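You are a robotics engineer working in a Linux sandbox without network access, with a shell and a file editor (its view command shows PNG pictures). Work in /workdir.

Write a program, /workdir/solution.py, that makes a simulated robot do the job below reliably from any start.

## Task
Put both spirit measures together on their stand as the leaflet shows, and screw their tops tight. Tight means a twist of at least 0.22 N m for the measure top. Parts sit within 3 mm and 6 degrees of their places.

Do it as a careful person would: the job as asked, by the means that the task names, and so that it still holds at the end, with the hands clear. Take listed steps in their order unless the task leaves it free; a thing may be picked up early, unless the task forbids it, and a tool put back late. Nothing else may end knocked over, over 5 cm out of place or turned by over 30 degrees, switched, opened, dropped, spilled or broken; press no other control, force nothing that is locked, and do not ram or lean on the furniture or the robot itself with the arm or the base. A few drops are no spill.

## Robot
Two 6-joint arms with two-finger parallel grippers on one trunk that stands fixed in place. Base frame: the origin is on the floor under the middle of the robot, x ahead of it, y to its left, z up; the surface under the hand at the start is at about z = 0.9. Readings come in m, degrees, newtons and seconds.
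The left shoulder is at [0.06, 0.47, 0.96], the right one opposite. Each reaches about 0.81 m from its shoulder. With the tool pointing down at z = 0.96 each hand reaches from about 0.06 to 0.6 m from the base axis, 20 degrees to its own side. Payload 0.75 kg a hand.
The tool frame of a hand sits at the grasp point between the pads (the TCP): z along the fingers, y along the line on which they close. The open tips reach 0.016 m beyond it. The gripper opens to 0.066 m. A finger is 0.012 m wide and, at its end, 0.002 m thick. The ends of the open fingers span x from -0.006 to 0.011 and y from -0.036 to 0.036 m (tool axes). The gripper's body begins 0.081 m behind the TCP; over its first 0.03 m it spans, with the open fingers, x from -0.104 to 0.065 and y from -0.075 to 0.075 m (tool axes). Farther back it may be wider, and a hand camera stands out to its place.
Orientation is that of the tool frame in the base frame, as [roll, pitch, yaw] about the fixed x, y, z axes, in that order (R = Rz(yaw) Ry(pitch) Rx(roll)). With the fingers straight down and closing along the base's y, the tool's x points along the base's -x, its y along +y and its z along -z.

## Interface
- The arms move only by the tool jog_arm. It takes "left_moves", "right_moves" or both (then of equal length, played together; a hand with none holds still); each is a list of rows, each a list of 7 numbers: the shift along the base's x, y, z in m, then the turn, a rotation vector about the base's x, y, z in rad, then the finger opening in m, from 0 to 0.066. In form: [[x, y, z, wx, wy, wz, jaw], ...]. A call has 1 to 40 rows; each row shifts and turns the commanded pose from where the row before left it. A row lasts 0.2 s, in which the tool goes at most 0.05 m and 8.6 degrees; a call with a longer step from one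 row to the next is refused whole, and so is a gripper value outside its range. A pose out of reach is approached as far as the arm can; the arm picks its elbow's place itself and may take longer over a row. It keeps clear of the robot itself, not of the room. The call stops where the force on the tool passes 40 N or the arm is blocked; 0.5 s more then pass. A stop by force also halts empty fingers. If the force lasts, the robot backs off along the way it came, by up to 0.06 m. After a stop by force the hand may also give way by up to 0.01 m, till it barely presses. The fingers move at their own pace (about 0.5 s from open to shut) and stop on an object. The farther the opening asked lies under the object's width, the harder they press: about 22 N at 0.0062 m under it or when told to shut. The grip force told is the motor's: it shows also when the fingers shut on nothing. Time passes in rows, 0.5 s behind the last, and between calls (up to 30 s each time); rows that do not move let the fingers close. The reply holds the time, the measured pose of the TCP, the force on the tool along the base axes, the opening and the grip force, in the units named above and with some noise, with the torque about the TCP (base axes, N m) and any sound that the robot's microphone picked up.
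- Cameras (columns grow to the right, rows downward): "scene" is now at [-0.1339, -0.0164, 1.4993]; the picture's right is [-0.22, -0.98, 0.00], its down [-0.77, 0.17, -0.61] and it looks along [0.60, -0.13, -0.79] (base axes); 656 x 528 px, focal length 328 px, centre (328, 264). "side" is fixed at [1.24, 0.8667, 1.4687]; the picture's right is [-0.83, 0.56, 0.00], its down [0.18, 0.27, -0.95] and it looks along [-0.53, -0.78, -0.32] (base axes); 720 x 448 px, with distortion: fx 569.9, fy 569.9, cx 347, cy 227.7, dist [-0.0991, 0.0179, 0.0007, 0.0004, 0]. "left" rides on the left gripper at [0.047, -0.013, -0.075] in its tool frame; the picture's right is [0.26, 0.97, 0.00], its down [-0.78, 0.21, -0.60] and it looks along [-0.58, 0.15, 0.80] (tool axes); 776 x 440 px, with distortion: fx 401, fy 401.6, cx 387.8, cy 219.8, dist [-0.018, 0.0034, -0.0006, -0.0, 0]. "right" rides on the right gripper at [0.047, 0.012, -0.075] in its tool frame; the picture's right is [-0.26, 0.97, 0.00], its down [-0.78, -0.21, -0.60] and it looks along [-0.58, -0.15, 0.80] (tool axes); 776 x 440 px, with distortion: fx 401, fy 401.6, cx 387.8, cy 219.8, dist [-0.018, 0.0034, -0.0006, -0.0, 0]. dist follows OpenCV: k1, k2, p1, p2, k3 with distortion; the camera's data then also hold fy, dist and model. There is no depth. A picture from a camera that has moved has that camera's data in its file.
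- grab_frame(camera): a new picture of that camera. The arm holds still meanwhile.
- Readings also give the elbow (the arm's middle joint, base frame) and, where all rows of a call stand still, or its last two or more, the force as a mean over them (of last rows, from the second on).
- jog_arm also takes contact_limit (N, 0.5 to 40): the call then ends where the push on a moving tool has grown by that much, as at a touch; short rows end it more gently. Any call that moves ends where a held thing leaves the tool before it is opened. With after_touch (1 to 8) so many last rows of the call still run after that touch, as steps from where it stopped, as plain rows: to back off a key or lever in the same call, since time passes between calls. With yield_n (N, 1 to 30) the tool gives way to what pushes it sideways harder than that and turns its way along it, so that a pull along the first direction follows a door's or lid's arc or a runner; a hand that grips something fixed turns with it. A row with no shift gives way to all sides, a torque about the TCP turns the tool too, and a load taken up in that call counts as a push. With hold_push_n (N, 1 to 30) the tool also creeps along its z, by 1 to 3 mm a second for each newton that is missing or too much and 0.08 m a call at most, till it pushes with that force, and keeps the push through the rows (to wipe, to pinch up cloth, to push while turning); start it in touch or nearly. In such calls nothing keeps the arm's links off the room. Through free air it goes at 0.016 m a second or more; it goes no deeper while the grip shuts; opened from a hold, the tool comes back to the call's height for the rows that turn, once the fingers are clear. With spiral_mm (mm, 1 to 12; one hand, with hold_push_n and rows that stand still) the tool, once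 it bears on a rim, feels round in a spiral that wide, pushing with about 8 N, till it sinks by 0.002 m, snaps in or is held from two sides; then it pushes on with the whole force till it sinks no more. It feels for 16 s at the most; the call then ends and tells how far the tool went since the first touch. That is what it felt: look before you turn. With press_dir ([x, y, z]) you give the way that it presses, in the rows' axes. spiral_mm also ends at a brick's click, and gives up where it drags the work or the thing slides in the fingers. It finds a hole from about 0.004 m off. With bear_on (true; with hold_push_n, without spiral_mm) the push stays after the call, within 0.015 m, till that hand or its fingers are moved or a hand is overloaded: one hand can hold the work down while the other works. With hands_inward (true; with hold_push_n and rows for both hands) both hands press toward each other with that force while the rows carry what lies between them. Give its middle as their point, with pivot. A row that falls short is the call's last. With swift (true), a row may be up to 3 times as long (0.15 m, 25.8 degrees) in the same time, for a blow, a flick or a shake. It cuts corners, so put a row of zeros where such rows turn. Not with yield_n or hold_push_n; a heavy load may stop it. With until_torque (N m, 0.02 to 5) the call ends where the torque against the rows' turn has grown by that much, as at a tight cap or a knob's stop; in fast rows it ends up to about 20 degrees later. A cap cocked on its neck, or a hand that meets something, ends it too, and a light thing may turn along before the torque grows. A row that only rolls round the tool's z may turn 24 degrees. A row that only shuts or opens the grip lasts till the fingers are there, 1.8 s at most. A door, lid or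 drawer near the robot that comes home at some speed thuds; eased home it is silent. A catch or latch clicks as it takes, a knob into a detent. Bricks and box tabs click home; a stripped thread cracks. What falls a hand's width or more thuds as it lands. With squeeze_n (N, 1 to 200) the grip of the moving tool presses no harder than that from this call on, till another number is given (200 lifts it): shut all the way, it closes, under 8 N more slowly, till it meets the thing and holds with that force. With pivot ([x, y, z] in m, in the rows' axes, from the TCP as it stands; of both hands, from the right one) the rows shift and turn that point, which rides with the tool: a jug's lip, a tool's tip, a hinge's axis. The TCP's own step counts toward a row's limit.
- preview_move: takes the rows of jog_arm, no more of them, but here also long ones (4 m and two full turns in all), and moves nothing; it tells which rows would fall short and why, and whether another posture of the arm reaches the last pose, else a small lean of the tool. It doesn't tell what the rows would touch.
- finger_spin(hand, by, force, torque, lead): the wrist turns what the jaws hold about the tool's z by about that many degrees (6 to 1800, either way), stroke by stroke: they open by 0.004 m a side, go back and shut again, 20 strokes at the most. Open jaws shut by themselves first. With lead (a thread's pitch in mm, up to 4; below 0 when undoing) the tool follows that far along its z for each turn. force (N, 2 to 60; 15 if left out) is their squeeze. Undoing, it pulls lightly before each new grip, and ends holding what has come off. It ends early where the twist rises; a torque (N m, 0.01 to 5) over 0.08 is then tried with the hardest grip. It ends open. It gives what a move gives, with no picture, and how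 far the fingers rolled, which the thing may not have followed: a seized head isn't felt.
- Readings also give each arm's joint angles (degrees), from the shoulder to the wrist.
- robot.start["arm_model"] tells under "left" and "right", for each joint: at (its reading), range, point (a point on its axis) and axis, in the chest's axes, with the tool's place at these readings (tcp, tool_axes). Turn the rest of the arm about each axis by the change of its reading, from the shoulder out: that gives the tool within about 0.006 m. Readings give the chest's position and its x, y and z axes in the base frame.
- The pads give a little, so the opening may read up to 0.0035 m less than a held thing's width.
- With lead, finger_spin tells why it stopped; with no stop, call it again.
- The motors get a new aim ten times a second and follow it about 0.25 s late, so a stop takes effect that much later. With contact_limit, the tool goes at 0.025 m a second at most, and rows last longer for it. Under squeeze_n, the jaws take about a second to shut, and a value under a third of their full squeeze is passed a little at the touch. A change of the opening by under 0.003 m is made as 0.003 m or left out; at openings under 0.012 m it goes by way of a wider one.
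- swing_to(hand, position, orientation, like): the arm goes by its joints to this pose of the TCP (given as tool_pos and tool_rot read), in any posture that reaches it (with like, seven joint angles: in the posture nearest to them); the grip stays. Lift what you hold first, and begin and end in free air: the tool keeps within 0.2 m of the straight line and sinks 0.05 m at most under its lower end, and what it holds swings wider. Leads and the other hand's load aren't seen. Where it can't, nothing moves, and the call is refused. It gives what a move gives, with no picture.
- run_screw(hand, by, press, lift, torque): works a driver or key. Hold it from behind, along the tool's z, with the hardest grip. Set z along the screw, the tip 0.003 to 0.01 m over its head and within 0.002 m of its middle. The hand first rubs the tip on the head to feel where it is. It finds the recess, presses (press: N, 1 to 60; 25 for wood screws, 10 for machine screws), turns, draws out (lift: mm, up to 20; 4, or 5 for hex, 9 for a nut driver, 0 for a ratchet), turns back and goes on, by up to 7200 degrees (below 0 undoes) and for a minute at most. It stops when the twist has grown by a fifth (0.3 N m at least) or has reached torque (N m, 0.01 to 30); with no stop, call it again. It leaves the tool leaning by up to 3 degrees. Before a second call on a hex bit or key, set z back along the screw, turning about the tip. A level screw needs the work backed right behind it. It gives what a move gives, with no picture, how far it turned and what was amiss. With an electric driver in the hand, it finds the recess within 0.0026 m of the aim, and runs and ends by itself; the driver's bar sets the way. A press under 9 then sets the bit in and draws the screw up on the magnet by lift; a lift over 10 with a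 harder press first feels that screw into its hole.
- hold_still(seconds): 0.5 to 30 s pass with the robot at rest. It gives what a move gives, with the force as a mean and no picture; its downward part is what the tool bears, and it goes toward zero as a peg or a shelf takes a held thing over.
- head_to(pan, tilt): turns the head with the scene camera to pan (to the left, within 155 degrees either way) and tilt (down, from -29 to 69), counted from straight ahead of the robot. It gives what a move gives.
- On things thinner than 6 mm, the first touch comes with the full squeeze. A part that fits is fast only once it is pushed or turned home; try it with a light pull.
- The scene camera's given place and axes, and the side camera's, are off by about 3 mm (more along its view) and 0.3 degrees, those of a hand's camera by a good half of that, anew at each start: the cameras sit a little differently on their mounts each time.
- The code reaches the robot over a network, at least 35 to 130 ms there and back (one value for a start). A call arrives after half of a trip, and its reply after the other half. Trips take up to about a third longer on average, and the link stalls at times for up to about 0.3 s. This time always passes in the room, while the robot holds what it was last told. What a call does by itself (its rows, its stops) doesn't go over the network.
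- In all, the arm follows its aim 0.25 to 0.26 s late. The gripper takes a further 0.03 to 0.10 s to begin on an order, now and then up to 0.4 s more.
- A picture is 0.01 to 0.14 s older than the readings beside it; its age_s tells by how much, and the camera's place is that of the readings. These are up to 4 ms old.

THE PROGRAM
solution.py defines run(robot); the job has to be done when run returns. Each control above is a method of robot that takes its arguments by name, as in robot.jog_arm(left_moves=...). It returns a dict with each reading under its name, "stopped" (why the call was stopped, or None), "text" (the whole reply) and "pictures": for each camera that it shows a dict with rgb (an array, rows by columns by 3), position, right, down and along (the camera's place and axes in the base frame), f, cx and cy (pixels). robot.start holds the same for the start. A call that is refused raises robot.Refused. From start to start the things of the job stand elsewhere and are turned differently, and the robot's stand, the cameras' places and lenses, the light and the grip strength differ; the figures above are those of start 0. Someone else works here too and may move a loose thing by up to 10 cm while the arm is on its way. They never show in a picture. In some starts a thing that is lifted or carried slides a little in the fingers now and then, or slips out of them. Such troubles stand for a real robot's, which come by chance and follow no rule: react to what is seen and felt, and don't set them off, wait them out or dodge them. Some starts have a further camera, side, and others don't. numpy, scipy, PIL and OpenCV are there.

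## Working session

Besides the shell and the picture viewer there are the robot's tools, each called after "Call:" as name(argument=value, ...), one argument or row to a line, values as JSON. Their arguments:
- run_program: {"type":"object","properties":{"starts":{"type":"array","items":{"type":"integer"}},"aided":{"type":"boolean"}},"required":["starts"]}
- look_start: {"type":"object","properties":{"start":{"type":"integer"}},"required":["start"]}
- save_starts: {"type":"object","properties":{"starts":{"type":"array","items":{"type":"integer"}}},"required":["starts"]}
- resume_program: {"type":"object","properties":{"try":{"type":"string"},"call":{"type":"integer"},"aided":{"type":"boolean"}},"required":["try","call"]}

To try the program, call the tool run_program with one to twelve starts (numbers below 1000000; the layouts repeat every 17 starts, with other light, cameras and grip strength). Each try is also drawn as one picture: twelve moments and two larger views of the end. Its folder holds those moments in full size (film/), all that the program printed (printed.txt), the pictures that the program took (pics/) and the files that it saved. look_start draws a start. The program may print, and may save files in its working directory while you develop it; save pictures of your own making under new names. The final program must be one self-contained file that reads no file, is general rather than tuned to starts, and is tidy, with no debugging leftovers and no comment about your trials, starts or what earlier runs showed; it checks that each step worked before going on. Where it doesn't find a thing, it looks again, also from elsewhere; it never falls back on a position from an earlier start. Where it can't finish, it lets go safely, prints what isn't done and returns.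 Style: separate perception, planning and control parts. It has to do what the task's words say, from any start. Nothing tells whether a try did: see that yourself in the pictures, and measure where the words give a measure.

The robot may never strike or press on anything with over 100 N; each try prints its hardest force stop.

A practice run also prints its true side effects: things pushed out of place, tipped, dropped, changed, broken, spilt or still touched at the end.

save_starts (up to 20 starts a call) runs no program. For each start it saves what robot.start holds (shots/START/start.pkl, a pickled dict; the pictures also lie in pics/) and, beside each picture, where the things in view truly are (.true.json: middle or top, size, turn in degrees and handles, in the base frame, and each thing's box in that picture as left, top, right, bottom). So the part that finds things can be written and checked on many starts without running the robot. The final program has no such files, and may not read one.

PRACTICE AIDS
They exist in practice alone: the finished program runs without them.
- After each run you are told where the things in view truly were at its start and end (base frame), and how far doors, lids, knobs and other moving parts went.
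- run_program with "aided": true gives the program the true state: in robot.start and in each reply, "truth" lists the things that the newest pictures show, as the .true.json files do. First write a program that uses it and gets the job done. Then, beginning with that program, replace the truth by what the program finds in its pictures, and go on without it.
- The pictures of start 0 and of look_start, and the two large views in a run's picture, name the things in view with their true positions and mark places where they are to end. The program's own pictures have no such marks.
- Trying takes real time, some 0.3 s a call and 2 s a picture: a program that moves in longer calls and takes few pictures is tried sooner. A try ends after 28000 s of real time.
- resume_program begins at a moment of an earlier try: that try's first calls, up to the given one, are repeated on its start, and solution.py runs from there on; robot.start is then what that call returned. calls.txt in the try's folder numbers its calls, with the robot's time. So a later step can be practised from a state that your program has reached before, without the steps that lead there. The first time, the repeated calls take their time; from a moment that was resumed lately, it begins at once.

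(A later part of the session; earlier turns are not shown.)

Call:
run_program(
  starts=[102,103,104,105,106,107,108,109,110,111,112,113],
  aided=true,
)

```text
start 102: the program ran to its end; ended at 722 s after 399 calls; force stops 0; side effects: none; picture: runs/028_start102/film.png
truly, at the start (base frame, m): measure stand middle [0.395, -0.03, 0.976], turned -90.0 degrees; push bar middle [0.273, -0.088, 0.906], turned 91.0 degrees; spring middle [0.292, 0.034, 0.909], turned -45.0 degrees; valve body middle [0.406, -0.276, 0.913], turned 10.0 degrees; seal ring middle [0.446, -0.445, 0.915], turned -83.0 degrees; plunger middle [0.331, -0.056, 0.91], turned -19.0 degrees; short chamber middle [0.373, 0.24, 0.921], turned -84.0 degrees; cork collar middle [0.421, -0.34, 0.91], turned 56.0 degrees; push bar middle [0.295, 0.147, 0.906], turned 103.0 degrees; spring middle [0.458, -0.049, 0.909], turned 164.0 degrees; valve body middle [0.299, -0.445, 0.913], turned 28.0 degrees; seal ring middle [0.455, -0.52, 0.915], turned -83.0 degrees; plunger middle [0.375, 0.136, 0.91], turned 156.0 degrees; tall chamber middle [0.318, -0.314, 0.934], turned -174.0 degrees; cork collar middle [0.373, -0.537, 0.91], turned 13.0 degrees; measure top middle [0.321, -0.196, 0.918], turned 18.0 degrees
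truly, at the end (base frame, m): measure stand middle [0.369, -0.107, 0.976], turned -83.0 degrees; push bar middle [0.375, -0.159, 0.928], turned 99.0 degrees; spring middle [0.363, -0.056, 0.943], turned -69.0 degrees; valve body middle [0.363, -0.056, 0.966], turned 33.0 degrees; seal ring middle [0.375, -0.158, 0.969], turned 43.0 degrees; plunger middle [0.348, -0.271, 0.91], turned -40.0 degrees; short chamber middle [0.373, 0.24, 0.921], turned -84.0 degrees; cork collar middle [0.421, -0.34, 0.91], turned 56.0 degrees; push bar middle [0.363, -0.056, 0.928], turned 95.0 degrees; spring middle [0.375, -0.159, 0.943], turned 149.0 degrees; valve body middle [0.375, -0.159, 0.966], turned 73.0 degrees; seal ring middle [0.361, -0.059, 0.976], turned 70.0 degrees; plunger middle [0.375, 0.136, 0.91], turned 156.0 degrees; tall chamber middle [0.318, -0.314, 0.934], turned -174.0 degrees; cork collar middle [0.373, -0.537, 0.91], turned 13.0 degrees; measure top middle [0.268, -0.252, 0.918], turned -35.0 degrees
Cannot finish: the plunger does not go onto the 25 ml rod
Not done: plunger on the 25 ml rod, plunger on the 50 ml rod, short chamber on the 25 ml rod, tall chamber on the 50 ml rod, measure top on the 25 ml rod, measure top on the 50 ml rod, cork collar on the 25 ml rod, cork collar on the 50 ml rod

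start 103: the program ran to its end; ended at 506 s after 239 calls; force stops 0; side effects: none; picture: runs/028_start103/film.png
truly, at the start (base frame, m): measure stand middle [0.408, 0.075, 0.976], turned -93.0 degrees; push bar middle [0.471, -0.092, 0.906], turned 142.0 degrees; spring middle [0.324, 0.171, 0.909], turned 9.0 degrees; valve body middle [0.511, -0.578, 0.913], turned 144.0 degrees; seal ring middle [0.516, -0.387, 0.915], turned -88.0 degrees; plunger middle [0.5, 0.266, 0.91], turned 158.0 degrees; short chamber middle [0.493, 0.209, 0.921], turned -34.0 degrees; cork collar middle [0.386, -0.159, 0.91], turned 99.0 degrees; push bar middle [0.311, 0.063, 0.906], turned -72.0 degrees; spring middle [0.347, 0.317, 0.909], turned 36.0 degrees; valve body middle [0.336, -0.431, 0.913], turned -58.0 degrees; seal ring middle [0.519, -0.462, 0.915], turned -88.0 degrees; plunger middle [0.423, 0.347, 0.91], turned 165.0 degrees; tall chamber middle [0.415, -0.325, 0.934], turned -42.0 degrees; cork collar middle [0.383, -0.233, 0.91], turned 25.0 degrees; measure top middle [0.333, -0.351, 0.918], turned -49.0 degrees
truly, at the end (base frame, m): measure stand middle [0.334, -0.107, 0.976], turned -91.0 degrees; push bar middle [0.333, -0.158, 0.928], turned -93.0 degrees; spring middle [0.296, -0.274, 0.909], turned -14.0 degrees; valve body middle [0.511, -0.578, 0.913], turned 144.0 degrees; seal ring middle [0.516, -0.387, 0.915], turned -88.0 degrees; plunger middle [0.5, 0.266, 0.91], turned 158.0 degrees; short chamber middle [0.493, 0.209, 0.921], turned -34.0 degrees; cork collar middle [0.423, -0.407, 0.91], turned 66.0 degrees; push bar middle [0.335, -0.055, 0.928], turned -91.0 degrees; spring middle [0.335, -0.055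, 0.943], turned 6.0 degrees; valve body middle [0.336, -0.431, 0.913], turned -58.0 degrees; seal ring middle [0.519, -0.462, 0.915], turned -88.0 degrees; plunger middle [0.423, 0.347, 0.91], turned 165.0 degrees; tall chamber middle [0.415, -0.325, 0.934], turned -42.0 degrees; cork collar middle [0.436, -0.246, 0.91], turned -17.0 degrees; measure top middle [0.333, -0.351, 0.918], turned -49.0 degrees
Cannot finish: the spring does not go onto the 50 ml rod
Not done: spring on the 50 ml rod, valve body on the 25 ml rod, valve body on the 50 ml rod, seal ring on the 25 ml rod, seal ring on the 50 ml rod, plunger on the 25 ml rod, plunger on the 50 ml rod, short chamber on the 25 ml rod, tall chamber on the 50 ml rod, measure top on the 25 ml rod, measure top on the 50 ml rod, cork collar on the 25 ml rod, cork collar on the 50 ml rod

start 104: the program ran to its end; ended at 398 s after 188 calls; force stops 0; side effects: none; picture: runs/028_start104/film.png
truly, at the start (base frame, m): measure stand middle [0.395, -0.045, 0.976], turned -91.0 degrees; push bar middle [0.283, 0.136, 0.906], turned -87.0 degrees; spring middle [0.272, 0.224, 0.909], turned -25.0 degrees; valve body middle [0.289, -0.119, 0.913], turned 124.0 degrees; seal ring middle [0.392, -0.407, 0.915], turned -98.0 degrees; plunger middle [0.415, 0.317, 0.91], turned 98.0 degrees; short chamber middle [0.364, 0.113, 0.921], turned 38.0 degrees; cork collar middle [0.476, -0.492, 0.91], turned 11.0 degrees; push bar middle [0.346, 0.231, 0.906], turned 144.0 degrees; spring middle [0.31, 0.038, 0.909], turned -104.0 degrees; valve body middle [0.333, -0.215, 0.913], turned 150.0 degrees; seal ring middle [0.381, -0.482, 0.915], turned -98.0 degrees; plunger middle [0.415, 0.402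, 0.91], turned 81.0 degrees; tall chamber middle [0.451, -0.306, 0.934], turned -97.0 degrees; cork collar middle [0.275, -0.239, 0.91], turned 97.0 degrees; measure top middle [0.297, -0.344, 0.918], turned 135.0 degrees
truly, at the end (base frame, m): measure stand middle [0.394, -0.125, 0.976], turned -83.0 degrees; push bar middle [0.388, -0.073, 0.928], turned -84.0 degrees; spring middle [0.272, 0.224, 0.909], turned -25.0 degrees; valve body middle [0.289, -0.119, 0.913], turned 124.0 degrees; seal ring middle [0.392, -0.407, 0.915], turned -98.0 degrees; plunger middle [0.415, 0.317, 0.91], turned 98.0 degrees; short chamber middle [0.364, 0.113, 0.921], turned 38.0 degrees; cork collar middle [0.476, -0.492, 0.91], turned 11.0 degrees; push bar middle [0.346, 0.231, 0.906], turned 144.0 degrees; spring middle [0.31, 0.038, 0.909], turned -104.0 degrees; valve body middle [0.375, -0.308, 0.913], turned 136.0 degrees; seal ring middle [0.381, -0.482, 0.915], turned -98.0 degrees; plunger middle [0.415, 0.402, 0.91], turned 81.0 degrees; tall chamber middle [0.451, -0.306, 0.934], turned -97.0 degrees; cork collar middle [0.275, -0.239, 0.91], turned 97.0 degrees; measure top middle [0.297, -0.344, 0.918], turned 135.0 degrees
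Cannot finish: the stand cannot be brought within reach
Not done: push bar on the 50 ml rod, spring on the 25 ml rod, spring on the 50 ml rod, valve body on the 25 ml rod, valve body on the 50 ml rod, seal ring on the 25 ml rod, seal ring on the 50 ml rod, plunger on the 25 ml rod, plunger on the 50 ml rod, short chamber on the 25 ml rod, tall chamber on the 50 ml rod, measure top on the 25 ml rod, measure top on the 50 ml rod, cork collar on the 25 ml rod, cork collar on the 50 ml rod

start 105: the program ran to its end; ended at 491 s after 232 calls; force stops 0; side effects: none; picture: runs/028_start105/film.png
truly, at the start (base frame, m): measure stand middle [0.56, 0.067, 0.976], turned -82.0 degrees; push bar middle [0.577, 0.421, 0.906], turned 13.0 degrees; spring middle [0.478, 0.063, 0.909], turned -160.0 degrees; valve body middle [0.636, -0.435, 0.913], turned -163.0 degrees; seal ring middle [0.537, -0.32, 0.915], turned -103.0 degrees; plunger middle [0.425, -0.079, 0.91], turned 97.0 degrees; short chamber middle [0.496, 0.212, 0.921], turned 78.0 degrees; cork collar middle [0.442, -0.167, 0.91], turned -172.0 degrees; push bar middle [0.428, 0.118, 0.906], turned -77.0 degrees; spring middle [0.479, 0.12, 0.909], turned 3.0 degrees; valve body middle [0.434, -0.23, 0.913], turned 3.0 degrees; seal ring middle [0.519, -0.393, 0.915], turned -103.0 degrees; plunger middle [0.523, 0.303, 0.91], turned -34.0 degrees; tall chamber middle [0.599, -0.174, 0.934], turned 106.0 degrees; cork collar middle [0.424, -0.371, 0.91], turned 165.0 degrees; measure top middle [0.492, -0.474, 0.918], turned -101.0 degrees
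truly, at the end (base frame, m): measure stand middle [0.543, -0.015, 0.976], turned -85.0 degrees; push bar middle [0.577, 0.421, 0.906], turned 13.0 degrees; spring middle [0.395, -0.012, 0.909], turned -165.0 degrees; valve body middle [0.636, -0.435, 0.913], turned -163.0 degrees; seal ring middle [0.535, -0.32, 0.915], turned -104.0 degrees; plunger middle [0.578, -0.282, 0.91], turned 73.0 degrees; short chamber middle [0.496, 0.212, 0.921], turned 78.0 degrees; cork collar middle [0.567, -0.369, 0.91], turned 95.0 degrees; push bar middle [0.539, 0.037, 0.928], turned -87.0 degrees; spring middle [0.396, 0.049, 0.909], turned 7.0 degrees; valve body middle [0.568, -0.465, 0.913], turned -35.0 degrees; seal ring middle [0.516, -0.393, 0.915], turned -104.0 degrees; plunger middle [0.523, 0.303, 0.91], turned -34.0 degrees; tall chamber middle [0.628, -0.268, 0.934], turned 97.0 degrees; cork collar middle [0.424, -0.371, 0.91], turned 165.0 degrees; measure top middle [0.492, -0.474, 0.918], turned -101.0 degrees
Cannot finish: the stand cannot be brought within reach
Not done: push bar on the 50 ml rod, spring on the 25 ml rod, spring on the 50 ml rod, valve body on the 25 ml rod, valve body on the 50 ml rod, seal ring on the 25 ml rod, seal ring on the 50 ml rod, plunger on the 25 ml rod, plunger on the 50 ml rod, short chamber on the 25 ml rod, tall chamber on the 50 ml rod, measure top on the 25 ml rod, measure top on the 50 ml rod, cork collar on the 25 ml rod, cork collar on the 50 ml rod

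start 106: the program ran to its end; ended at 415 s after 192 calls; force stops 0; side effects: none; picture: runs/028_start106/film.png
truly, at the start (base frame, m): measure stand middle [0.393, 0.022, 0.976], turned 101.0 degrees; push bar middle [0.29, -0.003, 0.906], turned 107.0 degrees; spring middle [0.303, 0.281, 0.909], turned 26.0 degrees; valve body middle [0.288, -0.38, 0.913], turned 178.0 degrees; seal ring middle [0.469, -0.411, 0.915], turned -76.0 degrees; plunger middle [0.267, 0.135, 0.91], turned -117.0 degrees; short chamber middle [0.385, 0.299, 0.921], turned 102.0 degrees; cork collar middle [0.352, -0.513, 0.91], turned 37.0 degrees; push bar middle [0.327, -0.261, 0.906], turned 132.0 degrees; spring middle [0.327, 0.225, 0.909], turned -14.0 degrees; valve body middle [0.438, -0.179, 0.913], turned 65.0 degrees; seal ring middle [0.486, -0.484, 0.915], turned -76.0 degrees; plunger middle [0.326, 0.165, 0.91], turned -125.0 degrees; tall chamber middle [0.357, -0.15, 0.934], turned 163.0 degrees; cork collar middle [0.251, -0.483, 0.91], turned 35.0 degrees; measure top middle [0.499, -0.572, 0.918], turned -51.0 degrees
truly, at the end (base frame, m): measure stand middle [0.34, -0.113, 0.976], turned 102.0 degrees; push bar middle [0.329, -0.062, 0.928], turned 101.0 degrees; spring middle [0.303, 0.281, 0.909], turned 26.0 degrees; valve body middle [0.288, -0.38, 0.913], turned 178.0 degrees; seal ring middle [0.469, -0.411, 0.915], turned -76.0 degrees; plunger middle [0.267, 0.135, 0.91], turned -117.0 degrees; short chamber middle [0.385, 0.299, 0.921], turned 102.0 degrees; cork collar middle [0.352, -0.513, 0.91], turned 37.0 degrees; push bar middle [0.327, -0.261, 0.906], turned 132.0 degrees; spring middle [0.327, 0.225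, 0.909], turned -14.0 degrees; valve body middle [0.423, -0.265, 0.913], turned 57.0 degrees; seal ring middle [0.486, -0.484, 0.915], turned -76.0 degrees; plunger middle [0.326, 0.165, 0.91], turned -125.0 degrees; tall chamber middle [0.239, -0.269, 0.934], turned 164.0 degrees; cork collar middle [0.251, -0.483, 0.91], turned 35.0 degrees; measure top middle [0.499, -0.572, 0.918], turned -51.0 degrees
Cannot finish: the stand cannot be brought within reach
Not done: push bar on the 25 ml rod, spring on the 25 ml rod, spring on the 50 ml rod, valve body on the 25 ml rod, valve body on the 50 ml rod, seal ring on the 25 ml rod, seal ring on the 50 ml rod, plunger on the 25 ml rod, plunger on the 50 ml rod, short chamber on the 25 ml rod, tall chamber on the 50 ml rod, measure top on the 25 ml rod, measure top on the 50 ml rod, cork collar on the 25 ml rod, cork collar on the 50 ml rod

start 107: the program ran to its end; ended at 199 s after 73 calls; force stops 0; side effects: none; picture: runs/028_start107/film.png
truly, at the start (base frame, m): measure stand middle [0.459, -0.036, 0.976], turned -95.0 degrees; push bar middle [0.351, 0.01, 0.906], turned -100.0 degrees; spring middle [0.43, 0.219, 0.909], turned -159.0 degrees; valve body middle [0.444, -0.32, 0.913], turned -130.0 degrees; seal ring middle [0.437, -0.394, 0.915], turned -107.0 degrees; plunger middle [0.34, 0.262, 0.91], turned -130.0 degrees; short chamber middle [0.349, 0.142, 0.921], turned -89.0 degrees; cork collar middle [0.482, -0.541, 0.91], turned 32.0 degrees; push bar middle [0.363, -0.19, 0.906], turned 83.0 degrees; spring middle [0.343, -0.058, 0.909], turned -2.0 degrees; valve body middle [0.519, -0.479, 0.913], turned -104.0 degrees; seal ring middle [0.415, -0.466,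 0.915], turned -107.0 degrees; plunger middle [0.497, 0.289, 0.91], turned 98.0 degrees; tall chamber middle [0.33, -0.37, 0.934], turned 10.0 degrees; cork collar middle [0.436, -0.595, 0.91], turned -31.0 degrees; measure top middle [0.48, -0.213, 0.918], turned 116.0 degrees
truly, at the end (base frame, m): measure stand middle [0.459, -0.036, 0.976], turned -95.0 degrees; push bar middle [0.351, 0.01, 0.906], turned -100.0 degrees; spring middle [0.43, 0.219, 0.909], turned -159.0 degrees; valve body middle [0.444, -0.32, 0.913], turned -130.0 degrees; seal ring middle [0.437, -0.394, 0.915], turned -107.0 degrees; plunger middle [0.34, 0.262, 0.91], turned -130.0 degrees; short chamber middle [0.349, 0.142, 0.921], turned -89.0 degrees; cork collar middle [0.482, -0.541, 0.91], turned 32.0 degrees; push bar middle [0.363, -0.19, 0.906], turned 83.0 degrees; spring middle [0.343, -0.058, 0.909], turned -2.0 degrees; valve body middle [0.519, -0.479, 0.913], turned -104.0 degrees; seal ring middle [0.415, -0.466, 0.915], turned -107.0 degrees; plunger middle [0.497, 0.289, 0.91], turned 98.0 degrees; tall chamber middle [0.33, -0.37, 0.934], turned 10.0 degrees; cork collar middle [0.436, -0.595, 0.91], turned -31.0 degrees; measure top middle [0.48, -0.213, 0.918], turned 116.0 degrees
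Cannot finish: stopped in row 5 (right hand): the arm was blocked; the commanded pose is now the measured one
Not done: push bar on the 25 ml rod, push bar on the 50 ml rod, spring on the 25 ml rod, spring on the 50 ml rod, valve body on the 25 ml rod, valve body on the 50 ml rod, seal ring on the 25 ml rod, seal ring on the 50 ml rod, plunger on the 25 ml rod, plunger on the 50 ml rod, short chamber on the 25 ml rod, tall chamber on the 50 ml rod, measure top on the 25 ml rod, measure top on the 50 ml rod, cork collar on the 25 ml rod, cork collar on the 50 ml rod

start 108: the program ran to its end; ended at 510 s after 249 calls; force stops 0; side effects: none; picture: runs/028_start108/film.png
truly, at the start (base frame, m): measure stand middle [0.386, 0.065, 0.976], turned -86.0 degrees; push bar middle [0.273, 0.044, 0.906], turned 67.0 degrees; spring middle [0.337, 0.279, 0.909], turned 91.0 degrees; valve body middle [0.455, -0.524, 0.913], turned 45.0 degrees; seal ring middle [0.409, -0.351, 0.915], turned -96.0 degrees; plunger middle [0.349, -0.068, 0.91], turned 1.0 degrees; short chamber middle [0.29, 0.256, 0.921], turned 81.0 degrees; cork collar middle [0.271, -0.526, 0.91], turned 22.0 degrees; push bar middle [0.426, 0.216, 0.906], turned -38.0 degrees; spring middle [0.304, 0.174, 0.909], turned 97.0 degrees; valve body middle [0.325, -0.297, 0.913], turned 76.0 degrees; seal ring middle [0.402, -0.425, 0.915], turned -96.0 degrees; plunger middle [0.449, 0.303, 0.91], turned 14.0 degrees; tall chamber middle [0.277, -0.056, 0.934], turned -116.0 degrees; cork collar middle [0.269, -0.293, 0.91], turned -72.0 degrees; measure top middle [0.355, -0.503, 0.918], turned -93.0 degrees
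truly, at the end (base frame, m): measure stand middle [0.342, -0.113, 0.976], turned -89.0 degrees; push bar middle [0.341, -0.061, 0.928], turned 88.0 degrees; spring middle [0.238, -0.361, 0.909], turned -37.0 degrees; valve body middle [0.455, -0.524, 0.913], turned 45.0 degrees; seal ring middle [0.409, -0.351, 0.915], turned -96.0 degrees; plunger middle [0.238, -0.22, 0.91], turned -16.0 degrees; short chamber middle [0.367, 0.18, 0.921], turned 70.0 degrees; cork collar middle [0.271, -0.526, 0.91], turned 22.0 degrees; push bar middle [0.342, -0.165, 0.928], turned -88.0 degrees; spring middle [0.341, -0.061, 0.943], turned 40.0 degrees; valve body middle [0.325, -0.297, 0.913], turned 76.0 degrees; seal ring middle [0.402, -0.425, 0.915], turned -96.0 degrees; plunger middle [0.449, 0.303, 0.91], turned 14.0 degrees; tall chamber middle [0.442, -0.269, 0.934], turned -151.0 degrees; cork collar middle [0.269, -0.293, 0.91], turned -72.0 degrees; measure top middle [0.355, -0.503, 0.918], turned -93.0 degrees
Cannot finish: the spring does not go onto the 50 ml rod
Not done: spring on the 50 ml rod, valve body on the 25 ml rod, valve body on the 50 ml rod, seal ring on the 25 ml rod, seal ring on the 50 ml rod, plunger on the 25 ml rod, plunger on the 50 ml rod, short chamber on the 25 ml rod, tall chamber on the 50 ml rod, measure top on the 25 ml rod, measure top on the 50 ml rod, cork collar on the 25 ml rod, cork collar on the 50 ml rod

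start 109: the program ran to its end; ended at 763 s after 376 calls; force stops 0; side effects: none; picture: runs/028_start109/film.png
truly, at the start (base frame, m): measure stand middle [0.407, -0.019, 0.976], turned -91.0 degrees; push bar middle [0.387, 0.135, 0.906], turned -166.0 degrees; spring middle [0.448, 0.189, 0.909], turned 46.0 degrees; valve body middle [0.382, -0.418, 0.913], turned -172.0 degrees; seal ring middle [0.473, -0.437, 0.915], turned -83.0 degrees; plunger middle [0.279, 0.325, 0.91], turned 152.0 degrees; short chamber middle [0.392, 0.355, 0.921], turned 40.0 degrees; cork collar middle [0.284, -0.354, 0.91], turned 48.0 degrees; push bar middle [0.309, -0.08, 0.906], turned -43.0 degrees; spring middle [0.314, 0.182, 0.909], turned 78.0 degrees; valve body middle [0.403, -0.218, 0.913], turned 13.0 degrees; seal ring middle [0.482, -0.511, 0.915], turned -83.0 degrees; plunger middle [0.386, 0.238, 0.91], turned -18.0 degrees; tall chamber middle [0.286, -0.556, 0.934], turned 17.0 degrees; cork collar middle [0.277, -0.442, 0.91], turned -160.0 degrees; measure top middle [0.435, -0.302, 0.918], turned -129.0 degrees
truly, at the end (base frame, m): measure stand middle [0.326, -0.105, 0.976], turned -112.0 degrees; push bar middle [0.307, -0.154, 0.928], turned -113.0 degrees; spring middle [0.345, -0.057, 0.943], turned 16.0 degrees; valve body middle [0.345, -0.057, 0.966], turned -138.0 degrees; seal ring middle [0.307, -0.153, 0.969], turned 52.0 degrees; plunger middle [0.279, 0.325, 0.91], turned 152.0 degrees; short chamber middle [0.392, 0.355, 0.921], turned 40.0 degrees; cork collar middle [0.284, -0.354, 0.91], turned 48.0 degrees; push bar middle [0.345, -0.057, 0.928], turned -115.0 degrees; spring middle [0.307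, -0.154, 0.943], turned 89.0 degrees; valve body middle [0.307, -0.153, 0.966], turned 27.0 degrees; seal ring middle [0.346, -0.057, 0.969], turned 55.0 degrees; plunger middle [0.386, 0.238, 0.91], turned -18.0 degrees; tall chamber middle [0.286, -0.556, 0.934], turned 17.0 degrees; cork collar middle [0.277, -0.442, 0.91], turned -160.0 degrees; measure top middle [0.435, -0.302, 0.918], turned -129.0 degrees
Cannot finish: the plunger does not go onto the 25 ml rod
Not done: plunger on the 25 ml rod, plunger on the 50 ml rod, short chamber on the 25 ml rod, tall chamber on the 50 ml rod, measure top on the 25 ml rod, measure top on the 50 ml rod, cork collar on the 25 ml rod, cork collar on the 50 ml rod

start 110: the program ran to its end; ended at 419 s after 198 calls; force stops 0; side effects: none; picture: runs/028_start110/film.png
truly, at the start (base frame, m): measure stand middle [0.421, -0.023, 0.976], turned 93.0 degrees; push bar middle [0.309, 0.153, 0.906], turned -86.0 degrees; spring middle [0.34, 0.081, 0.909], turned 93.0 degrees; valve body middle [0.433, -0.282, 0.913], turned 5.0 degrees; seal ring middle [0.45, -0.46, 0.915], turned -104.0 degrees; plunger middle [0.418, 0.172, 0.91], turned 26.0 degrees; short chamber middle [0.312, 0.296, 0.921], turned 152.0 degrees; cork collar middle [0.457, -0.358, 0.91], turned 167.0 degrees; push bar middle [0.33, -0.01, 0.906], turned 125.0 degrees; spring middle [0.362, 0.151, 0.909], turned 37.0 degrees; valve body middle [0.282, -0.591, 0.913], turned -17.0 degrees; seal ring middle [0.433, -0.533, 0.915], turned -104.0 degrees; plunger middle [0.398, -0.175, 0.91], turned 51.0 degrees; tall chamber middle [0.471, -0.609, 0.934], turned 5.0 degrees; cork collar middle [0.346, -0.176, 0.91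], turned 177.0 degrees; measure top middle [0.305, -0.288, 0.918], turned 70.0 degrees
truly, at the end (base frame, m): measure stand middle [0.367, -0.132, 0.976], turned 93.0 degrees; push bar middle [0.364, -0.079, 0.928], turned -87.0 degrees; spring middle [0.34, 0.081, 0.909], turned 93.0 degrees; valve body middle [0.433, -0.282, 0.913], turned 5.0 degrees; seal ring middle [0.45, -0.46, 0.915], turned -104.0 degrees; plunger middle [0.418, 0.172, 0.91], turned 26.0 degrees; short chamber middle [0.312, 0.296, 0.921], turned 152.0 degrees; cork collar middle [0.457, -0.358, 0.91], turned 167.0 degrees; push bar middle [0.291, -0.37, 0.906], turned 6.0 degrees; spring middle [0.362, 0.151, 0.909], turned 37.0 degrees; valve body middle [0.282, -0.591, 0.913], turned -17.0 degrees; seal ring middle [0.433, -0.533, 0.915], turned -104.0 degrees; plunger middle [0.373, -0.329, 0.91], turned 33.0 degrees; tall chamber middle [0.471, -0.609, 0.934], turned 5.0 degrees; cork collar middle [0.262, -0.18, 0.91], turned -173.0 degrees; measure top middle [0.305, -0.288, 0.918], turned 70.0 degrees
Cannot finish: the stand cannot be brought within reach
Not done: push bar on the 25 ml rod, spring on the 25 ml rod, spring on the 50 ml rod, valve body on the 25 ml rod, valve body on the 50 ml rod, seal ring on the 25 ml rod, seal ring on the 50 ml rod, plunger on the 25 ml rod, plunger on the 50 ml rod, short chamber on the 25 ml rod, tall chamber on the 50 ml rod, measure top on the 25 ml rod, measure top on the 50 ml rod, cork collar on the 25 ml rod, cork collar on the 50 ml rod

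start 111: the program ran to its end; ended at 420 s after 208 calls; force stops 0; side effects: none; picture: runs/028_start111/film.png
truly, at the start (base frame, m): measure stand middle [0.383, 0.025, 0.976], turned -97.0 degrees; push bar middle [0.287, 0.024, 0.906], turned -69.0 degrees; spring middle [0.389, 0.223, 0.909], turned 119.0 degrees; valve body middle [0.361, -0.375, 0.913], turned -96.0 degrees; seal ring middle [0.451, -0.419, 0.915], turned -85.0 degrees; plunger middle [0.405, 0.366, 0.91], turned -78.0 degrees; short chamber middle [0.33, 0.203, 0.921], turned -126.0 degrees; cork collar middle [0.443, -0.604, 0.91], turned -88.0 degrees; push bar middle [0.439, -0.156, 0.906], turned 85.0 degrees; spring middle [0.395, 0.309, 0.909], turned -84.0 degrees; valve body middle [0.282, -0.417, 0.913], turned -1.0 degrees; seal ring middle [0.458, -0.494, 0.915], turned -85.0 degrees; plunger middle [0.455, -0.009, 0.91], turned 179.0 degrees; tall chamber middle [0.314, -0.142, 0.934], turned 142.0 degrees; cork collar middle [0.392, -0.17, 0.91], turned -90.0 degrees; measure top middle [0.313, -0.215, 0.918], turned 74.0 degrees
truly, at the end (base frame, m): measure stand middle [0.311, -0.099, 0.976], turned -106.0 degrees; push bar middle [0.325, -0.05, 0.928], turned -108.0 degrees; spring middle [0.389, 0.223, 0.909], turned 119.0 degrees; valve body middle [0.361, -0.375, 0.913], turned -96.0 degrees; seal ring middle [0.451, -0.419, 0.915], turned -85.0 degrees; plunger middle [0.405, 0.366, 0.91], turned -78.0 degrees; short chamber middle [0.33, 0.203, 0.921], turned -126.0 degrees; cork collar middle [0.443, -0.604, 0.91], turned -88.0 degrees; push bar middle [0.451, -0.203, 0.906], turned 69.0 degrees; spring middle [0.395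, 0.309, 0.909], turned -84.0 degrees; valve body middle [0.282, -0.417, 0.913], turned -1.0 degrees; seal ring middle [0.458, -0.494, 0.915], turned -85.0 degrees; plunger middle [0.438, -0.336, 0.91], turned 148.0 degrees; tall chamber middle [0.401, -0.262, 0.934], turned 122.0 degrees; cork collar middle [0.249, -0.261, 0.91], turned -85.0 degrees; measure top middle [0.311, -0.292, 0.918], turned 66.0 degrees
Cannot finish: the push bar does not go onto the 50 ml rod
Not done: push bar on the 50 ml rod, spring on the 25 ml rod, spring on the 50 ml rod, valve body on the 25 ml rod, valve body on the 50 ml rod, seal ring on the 25 ml rod, seal ring on the 50 ml rod, plunger on the 25 ml rod, plunger on the 50 ml rod, short chamber on the 25 ml rod, tall chamber on the 50 ml rod, measure top on the 25 ml rod, measure top on the 50 ml rod, cork collar on the 25 ml rod, cork collar on the 50 ml rod

start 112: the program ran to its end; ended at 384 s after 192 calls; force stops 0; side effects: none; picture: runs/028_start112/film.png
truly, at the start (base frame, m): measure stand middle [0.355, 0.031, 0.976], turned -77.0 degrees; push bar middle [0.482, 0.294, 0.906], turned -99.0 degrees; spring middle [0.264, 0.234, 0.909], turned -69.0 degrees; valve body middle [0.423, -0.299, 0.913], turned 5.0 degrees; seal ring middle [0.459, -0.436, 0.915], turned -112.0 degrees; plunger middle [0.27, 0.003, 0.91], turned 173.0 degrees; short chamber middle [0.442, 0.19, 0.921], turned -86.0 degrees; cork collar middle [0.417, -0.133, 0.91], turned 179.0 degrees; push bar middle [0.453, -0.218, 0.906], turned -120.0 degrees; spring middle [0.441, 0.087, 0.909], turned -126.0 degrees; valve body middle [0.368, -0.201, 0.913], turned 142.0 degrees; seal ring middle [0.431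, -0.506, 0.915], turned -112.0 degrees; plunger middle [0.447, 0.004, 0.91], turned -166.0 degrees; tall chamber middle [0.432, -0.361, 0.934], turned -100.0 degrees; cork collar middle [0.29, -0.277, 0.91], turned 74.0 degrees; measure top middle [0.323, -0.44, 0.918], turned -114.0 degrees
truly, at the end (base frame, m): measure stand middle [0.314, -0.079, 0.976], turned -86.0 degrees; push bar middle [0.31, -0.027, 0.928], turned -85.0 degrees; spring middle [0.264, 0.234, 0.909], turned -69.0 degrees; valve body middle [0.423, -0.299, 0.913], turned 5.0 degrees; seal ring middle [0.459, -0.436, 0.915], turned -112.0 degrees; plunger middle [0.343, -0.32, 0.91], turned 136.0 degrees; short chamber middle [0.442, 0.19, 0.921], turned -86.0 degrees; cork collar middle [0.273, -0.351, 0.91], turned 149.0 degrees; push bar middle [0.453, -0.218, 0.906], turned -120.0 degrees; spring middle [0.441, 0.087, 0.909], turned -126.0 degrees; valve body middle [0.374, -0.242, 0.913], turned 144.0 degrees; seal ring middle [0.431, -0.506, 0.915], turned -112.0 degrees; plunger middle [0.447, 0.004, 0.91], turned -166.0 degrees; tall chamber middle [0.432, -0.361, 0.934], turned -100.0 degrees; cork collar middle [0.29, -0.277, 0.91], turned 74.0 degrees; measure top middle [0.323, -0.44, 0.918], turned -114.0 degrees
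Cannot finish: the stand cannot be brought within reach
Not done: push bar on the 50 ml rod, spring on the 25 ml rod, spring on the 50 ml rod, valve body on the 25 ml rod, valve body on the 50 ml rod, seal ring on the 25 ml rod, seal ring on the 50 ml rod, plunger on the 25 ml rod, plunger on the 50 ml rod, short chamber on the 25 ml rod, tall chamber on the 50 ml rod, measure top on the 25 ml rod, measure top on the 50 ml rod, cork collar on the 25 ml rod, cork collar on the 50 ml rod

start 113: the program ran to its end; ended at 509 s after 246 calls; force stops 0; side effects: ms spring0 on the floor; picture: runs/028_start113/film.png
truly, at the start (base frame, m): measure stand middle [0.458, -0.013, 0.976], turned -90.0 degrees; push bar middle [0.312, -0.203, 0.906], turned -72.0 degrees; spring middle [0.362, 0.177, 0.909], turned -21.0 degrees; valve body middle [0.39, -0.296, 0.913], turned 150.0 degrees; seal ring middle [0.516, -0.458, 0.915], turned -107.0 degrees; plunger middle [0.32, 0.025, 0.91], turned -49.0 degrees; short chamber middle [0.418, 0.168, 0.921], turned 91.0 degrees; cork collar middle [0.344, -0.386, 0.91], turned -113.0 degrees; push bar middle [0.304, -0.061, 0.906], turned -127.0 degrees; spring middle [0.368, -0.114, 0.909], turned 135.0 degrees; valve body middle [0.418, -0.594, 0.913], turned -130.0 degrees; seal ring middle [0.495, -0.529, 0.915], turned -107.0 degrees; plunger middle [0.405, 0.283, 0.91], turned -117.0 degrees; tall chamber middle [0.473, -0.358, 0.934], turned -1.0 degrees; cork collar middle [0.55, -0.595, 0.91], turned 110.0 degrees; measure top middle [0.467, -0.202, 0.918], turned -151.0 degrees
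truly, at the end (base frame, m): measure stand middle [0.383, -0.114, 0.976], turned -54.0 degrees; push bar middle [0.414, -0.156, 0.928], turned -52.0 degrees; spring middle [0.398, -0.151, 0.009], turned 76.0 degrees; valve body middle [0.39, -0.296, 0.913], turned 150.0 degrees; seal ring middle [0.516, -0.458, 0.915], turned -107.0 degrees; plunger middle [0.307, 0.113, 0.91], turned -50.0 degrees; short chamber middle [0.418, 0.168, 0.921], turned 91.0 degrees; cork collar middle [0.344, -0.386, 0.91], turned -113.0 degrees; push bar middle [0.352, -0.071, 0.928], turned -51.0 degrees; spring middle [0.352, -0.071, 0.943], turned 125.0 degrees; valve body middle [0.418, -0.594, 0.913], turned -130.0 degrees; seal ring middle [0.495, -0.529, 0.915], turned -107.0 degrees; plunger middle [0.405, 0.283, 0.91], turned -117.0 degrees; tall chamber middle [0.473, -0.358, 0.934], turned -1.0 degrees; cork collar middle [0.55, -0.595, 0.91], turned 110.0 degrees; measure top middle [0.472, -0.275, 0.918], turned 143.0 degrees
Cannot finish: no spring can be brought to the 50 ml rod
Not done: spring on the 50 ml rod, valve body on the 25 ml rod, valve body on the 50 ml rod, seal ring on the 25 ml rod, seal ring on the 50 ml rod, plunger on the 25 ml rod, plunger on the 50 ml rod, short chamber on the 25 ml rod, tall chamber on the 50 ml rod, measure top on the 25 ml rod, measure top on the 50 ml rod, cork collar on the 25 ml rod, cork collar on the 50 ml rod
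```

```bash
cd /workdir/runs; for d in 028_*; do echo "## $d $(tail -1 $d/log.txt)"; grep -h '!!\|??\|Error' $d/log.txt | cut -c1-130 | head -12; done
```

```text
## 028_start102  399   722 end cpu 128
  81   186 !! Setback pick_up stopped in row 4 (right hand): the held thing left the tool; the commanded pose is now the measured 
  83   190 ?? search measure top
 163   341 !! Setback drag stopped in row 6 (right hand): the held thing left the tool; the commanded pose is now the measured one
 296   562 !! Setback pick_up the fingers have missed the part
 356   659 !! Setback pick_up the part is not where it was
 358   662 ?? search plunger
 364   671 !! Setback pick_up the part is not where it was
 366   673 ?? search plunger
 372   682 !! Setback pick_up the part is not where it was
 374   685 ?? search plunger
 380   694 !! Setback pick_up the part is not where it was
 382   696 ?? search plunger
## 028_start103  239   506 end cpu 107
 218   474 !! Setback put_on stopped in row 21 (right hand): the arm was blocked (upper arm on something outside); the commanded p
 221   478 !! Setback put_on stopped in row 4 (right hand): the arm was blocked (upper arm on something outside); the commanded po
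 224   482 !! Setback put_on stopped in row 4 (right hand): the arm was blocked (upper arm on something outside); the commanded po
 227   487 !! Setback put_on stopped in row 4 (right hand): the arm was blocked (upper arm on something outside); the commanded po
 230   491 !! Setback put_on stopped in row 3 (right hand): the arm was blocked (upper arm on something outside); the commanded po
 232   493 !! Stuck mount the spring does not go onto the 50 ml rod
## 028_start104  188   398 end cpu 97
 187   391 !! Stuck bring_stand the stand cannot be brought within reach
## 028_start105  232   491 end cpu 108
 215   457 !! Setback drag stopped in row 7 (right hand): the held thing left the tool; the commanded pose is now the measured one
 231   486 !! Stuck bring_stand the stand cannot be brought within reach
## 028_start106  192   415 end cpu 101
 191   408 !! Stuck bring_stand the stand cannot be brought within reach
## 028_start107   73   199 end cpu 99
  29    70 ?? search measure top
  72   198 !! Setback search stopped in row 5 (right hand): the arm was blocked; the commanded pose is now the measured one
## 028_start108  249   510 end cpu 110
  78   193 !! Setback drag stopped in row 7 (right hand): the held thing left the tool; the commanded pose is now the measured one
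 228   480 !! Setback put_on stopped in row 12 (right hand): the arm was blocked (upper arm on something outside); the commanded p
 231   484 !! Setback put_on stopped in row 3 (right hand): the arm was blocked (upper arm on something outside); the commanded po
 234   488 !! Setback put_on stopped in row 3 (right hand): the arm was blocked (upper arm on something outside); the commanded po
 237   491 !! Setback put_on stopped in row 3 (right hand): the arm was blocked (upper arm on something outside); the commanded po
 240   495 !! Setback put_on stopped in row 3 (right hand): the arm was blocked (upper arm on something outside); the commanded po
 242   497 !! Stuck mount the spring does not go onto the 50 ml rod
## 028_start109  376   763 end cpu 121
 343   700 !! Setback pick_up the part is not where it was
 345   704 ?? search plunger
 349   709 !! Setback pick_up the part is not where it was
 351   713 ?? search plunger
 355   723 !! Setback pick_up the part is not where it was
 357   727 ?? search plunger
 361   733 !! Setback pick_up the part is not where it was
 363   737 ?? search plunger
 367   747 !! Setback pick_up the part is not where it was
 369   750 ?? search plunger
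 373   757 !! Setback pick_up the part is not where it was
 375   760 !! Stuck mount the plunger does not go onto the 25 ml rod
## 028_start110  198   419 end cpu 96
 197   412 !! Stuck bring_stand the stand cannot be brought within reach
## 028_start111  208   420 end cpu 130
  89   208 !! Setback drag stopped in row 13 (right hand): the held thing left the tool; the commanded pose is now the measured on
 147   301 !! Setback drag stopped in row 10 (right hand): the held thing left the tool; the commanded pose is now the measured on
 165   345 !! Setback pick_up the part is not where it was
 167   347 ?? search push bar
 173   359 !! Setback pick_up the part is not where it was
 175   361 ?? search push bar
 181   372 !! Setback pick_up the part is not where it was
 183   375 ?? search push bar
 189   386 !! Setback pick_up the part is not where it was
 191   389 ?? search push bar
 197   400 !! Setback pick_up the part is not where it was
 199   403 ?? search push bar
## 028_start112  192   384 end cpu 101
 191   378 !! Stuck bring_stand the stand cannot be brought within reach
## 028_start113  246   509 end cpu 145
  29    68 ?? search push bar
  31   103 ?? search plunger
 219   464 !! Setback pick_up the part is not where it was
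 221   468 ?? search spring
 225   477 !! Setback pick_up the part is not where it was
 227   481 ?? search spring
 235   493 !! Setback pick_up the part is not where it was
 237   497 ?? search spring
 245   506 !! Stuck advance no spring can be brought to the 50 ml rod
```

```bash
cd /workdir; wc -l src/*.py tools/*
```

```text
    251 src/a_geometry.py
    130 src/b_models.py
    267 src/c_vision.py
    131 src/d_world.py
    226 src/d_world2.py
    398 src/e_plan.py
    109 src/f_arm.py
    425 src/g_job.py
      0 tools/__pycache__
      2 tools/allplan.sh
     18 tools/arm0.py
    113 tools/ba.py
     41 tools/ba2.py
      2 tools/build.sh
     32 tools/dev.py
     76 tools/dims.py
      6 tools/ed.py
     91 tools/exp.py
     19 tools/fing.py
     41 tools/fing2.py
     13 tools/geo.py
     93 tools/harness.py
     17 tools/jl.py
     46 tools/kin.py
     11 tools/mklay.py
     17 tools/mont.py
     30 tools/plot.py
     21 tools/rec.py
     18 tools/replay.py
     49 tools/simplan.py
     11 tools/truth.py
     59 tools/vis0.py
   2763 total
tools/replay.py runs/DIR N = open-loop replay of recorded replies through present lib (log in /tmp/rp)wc: tools/__pycache__: Is a directory
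```

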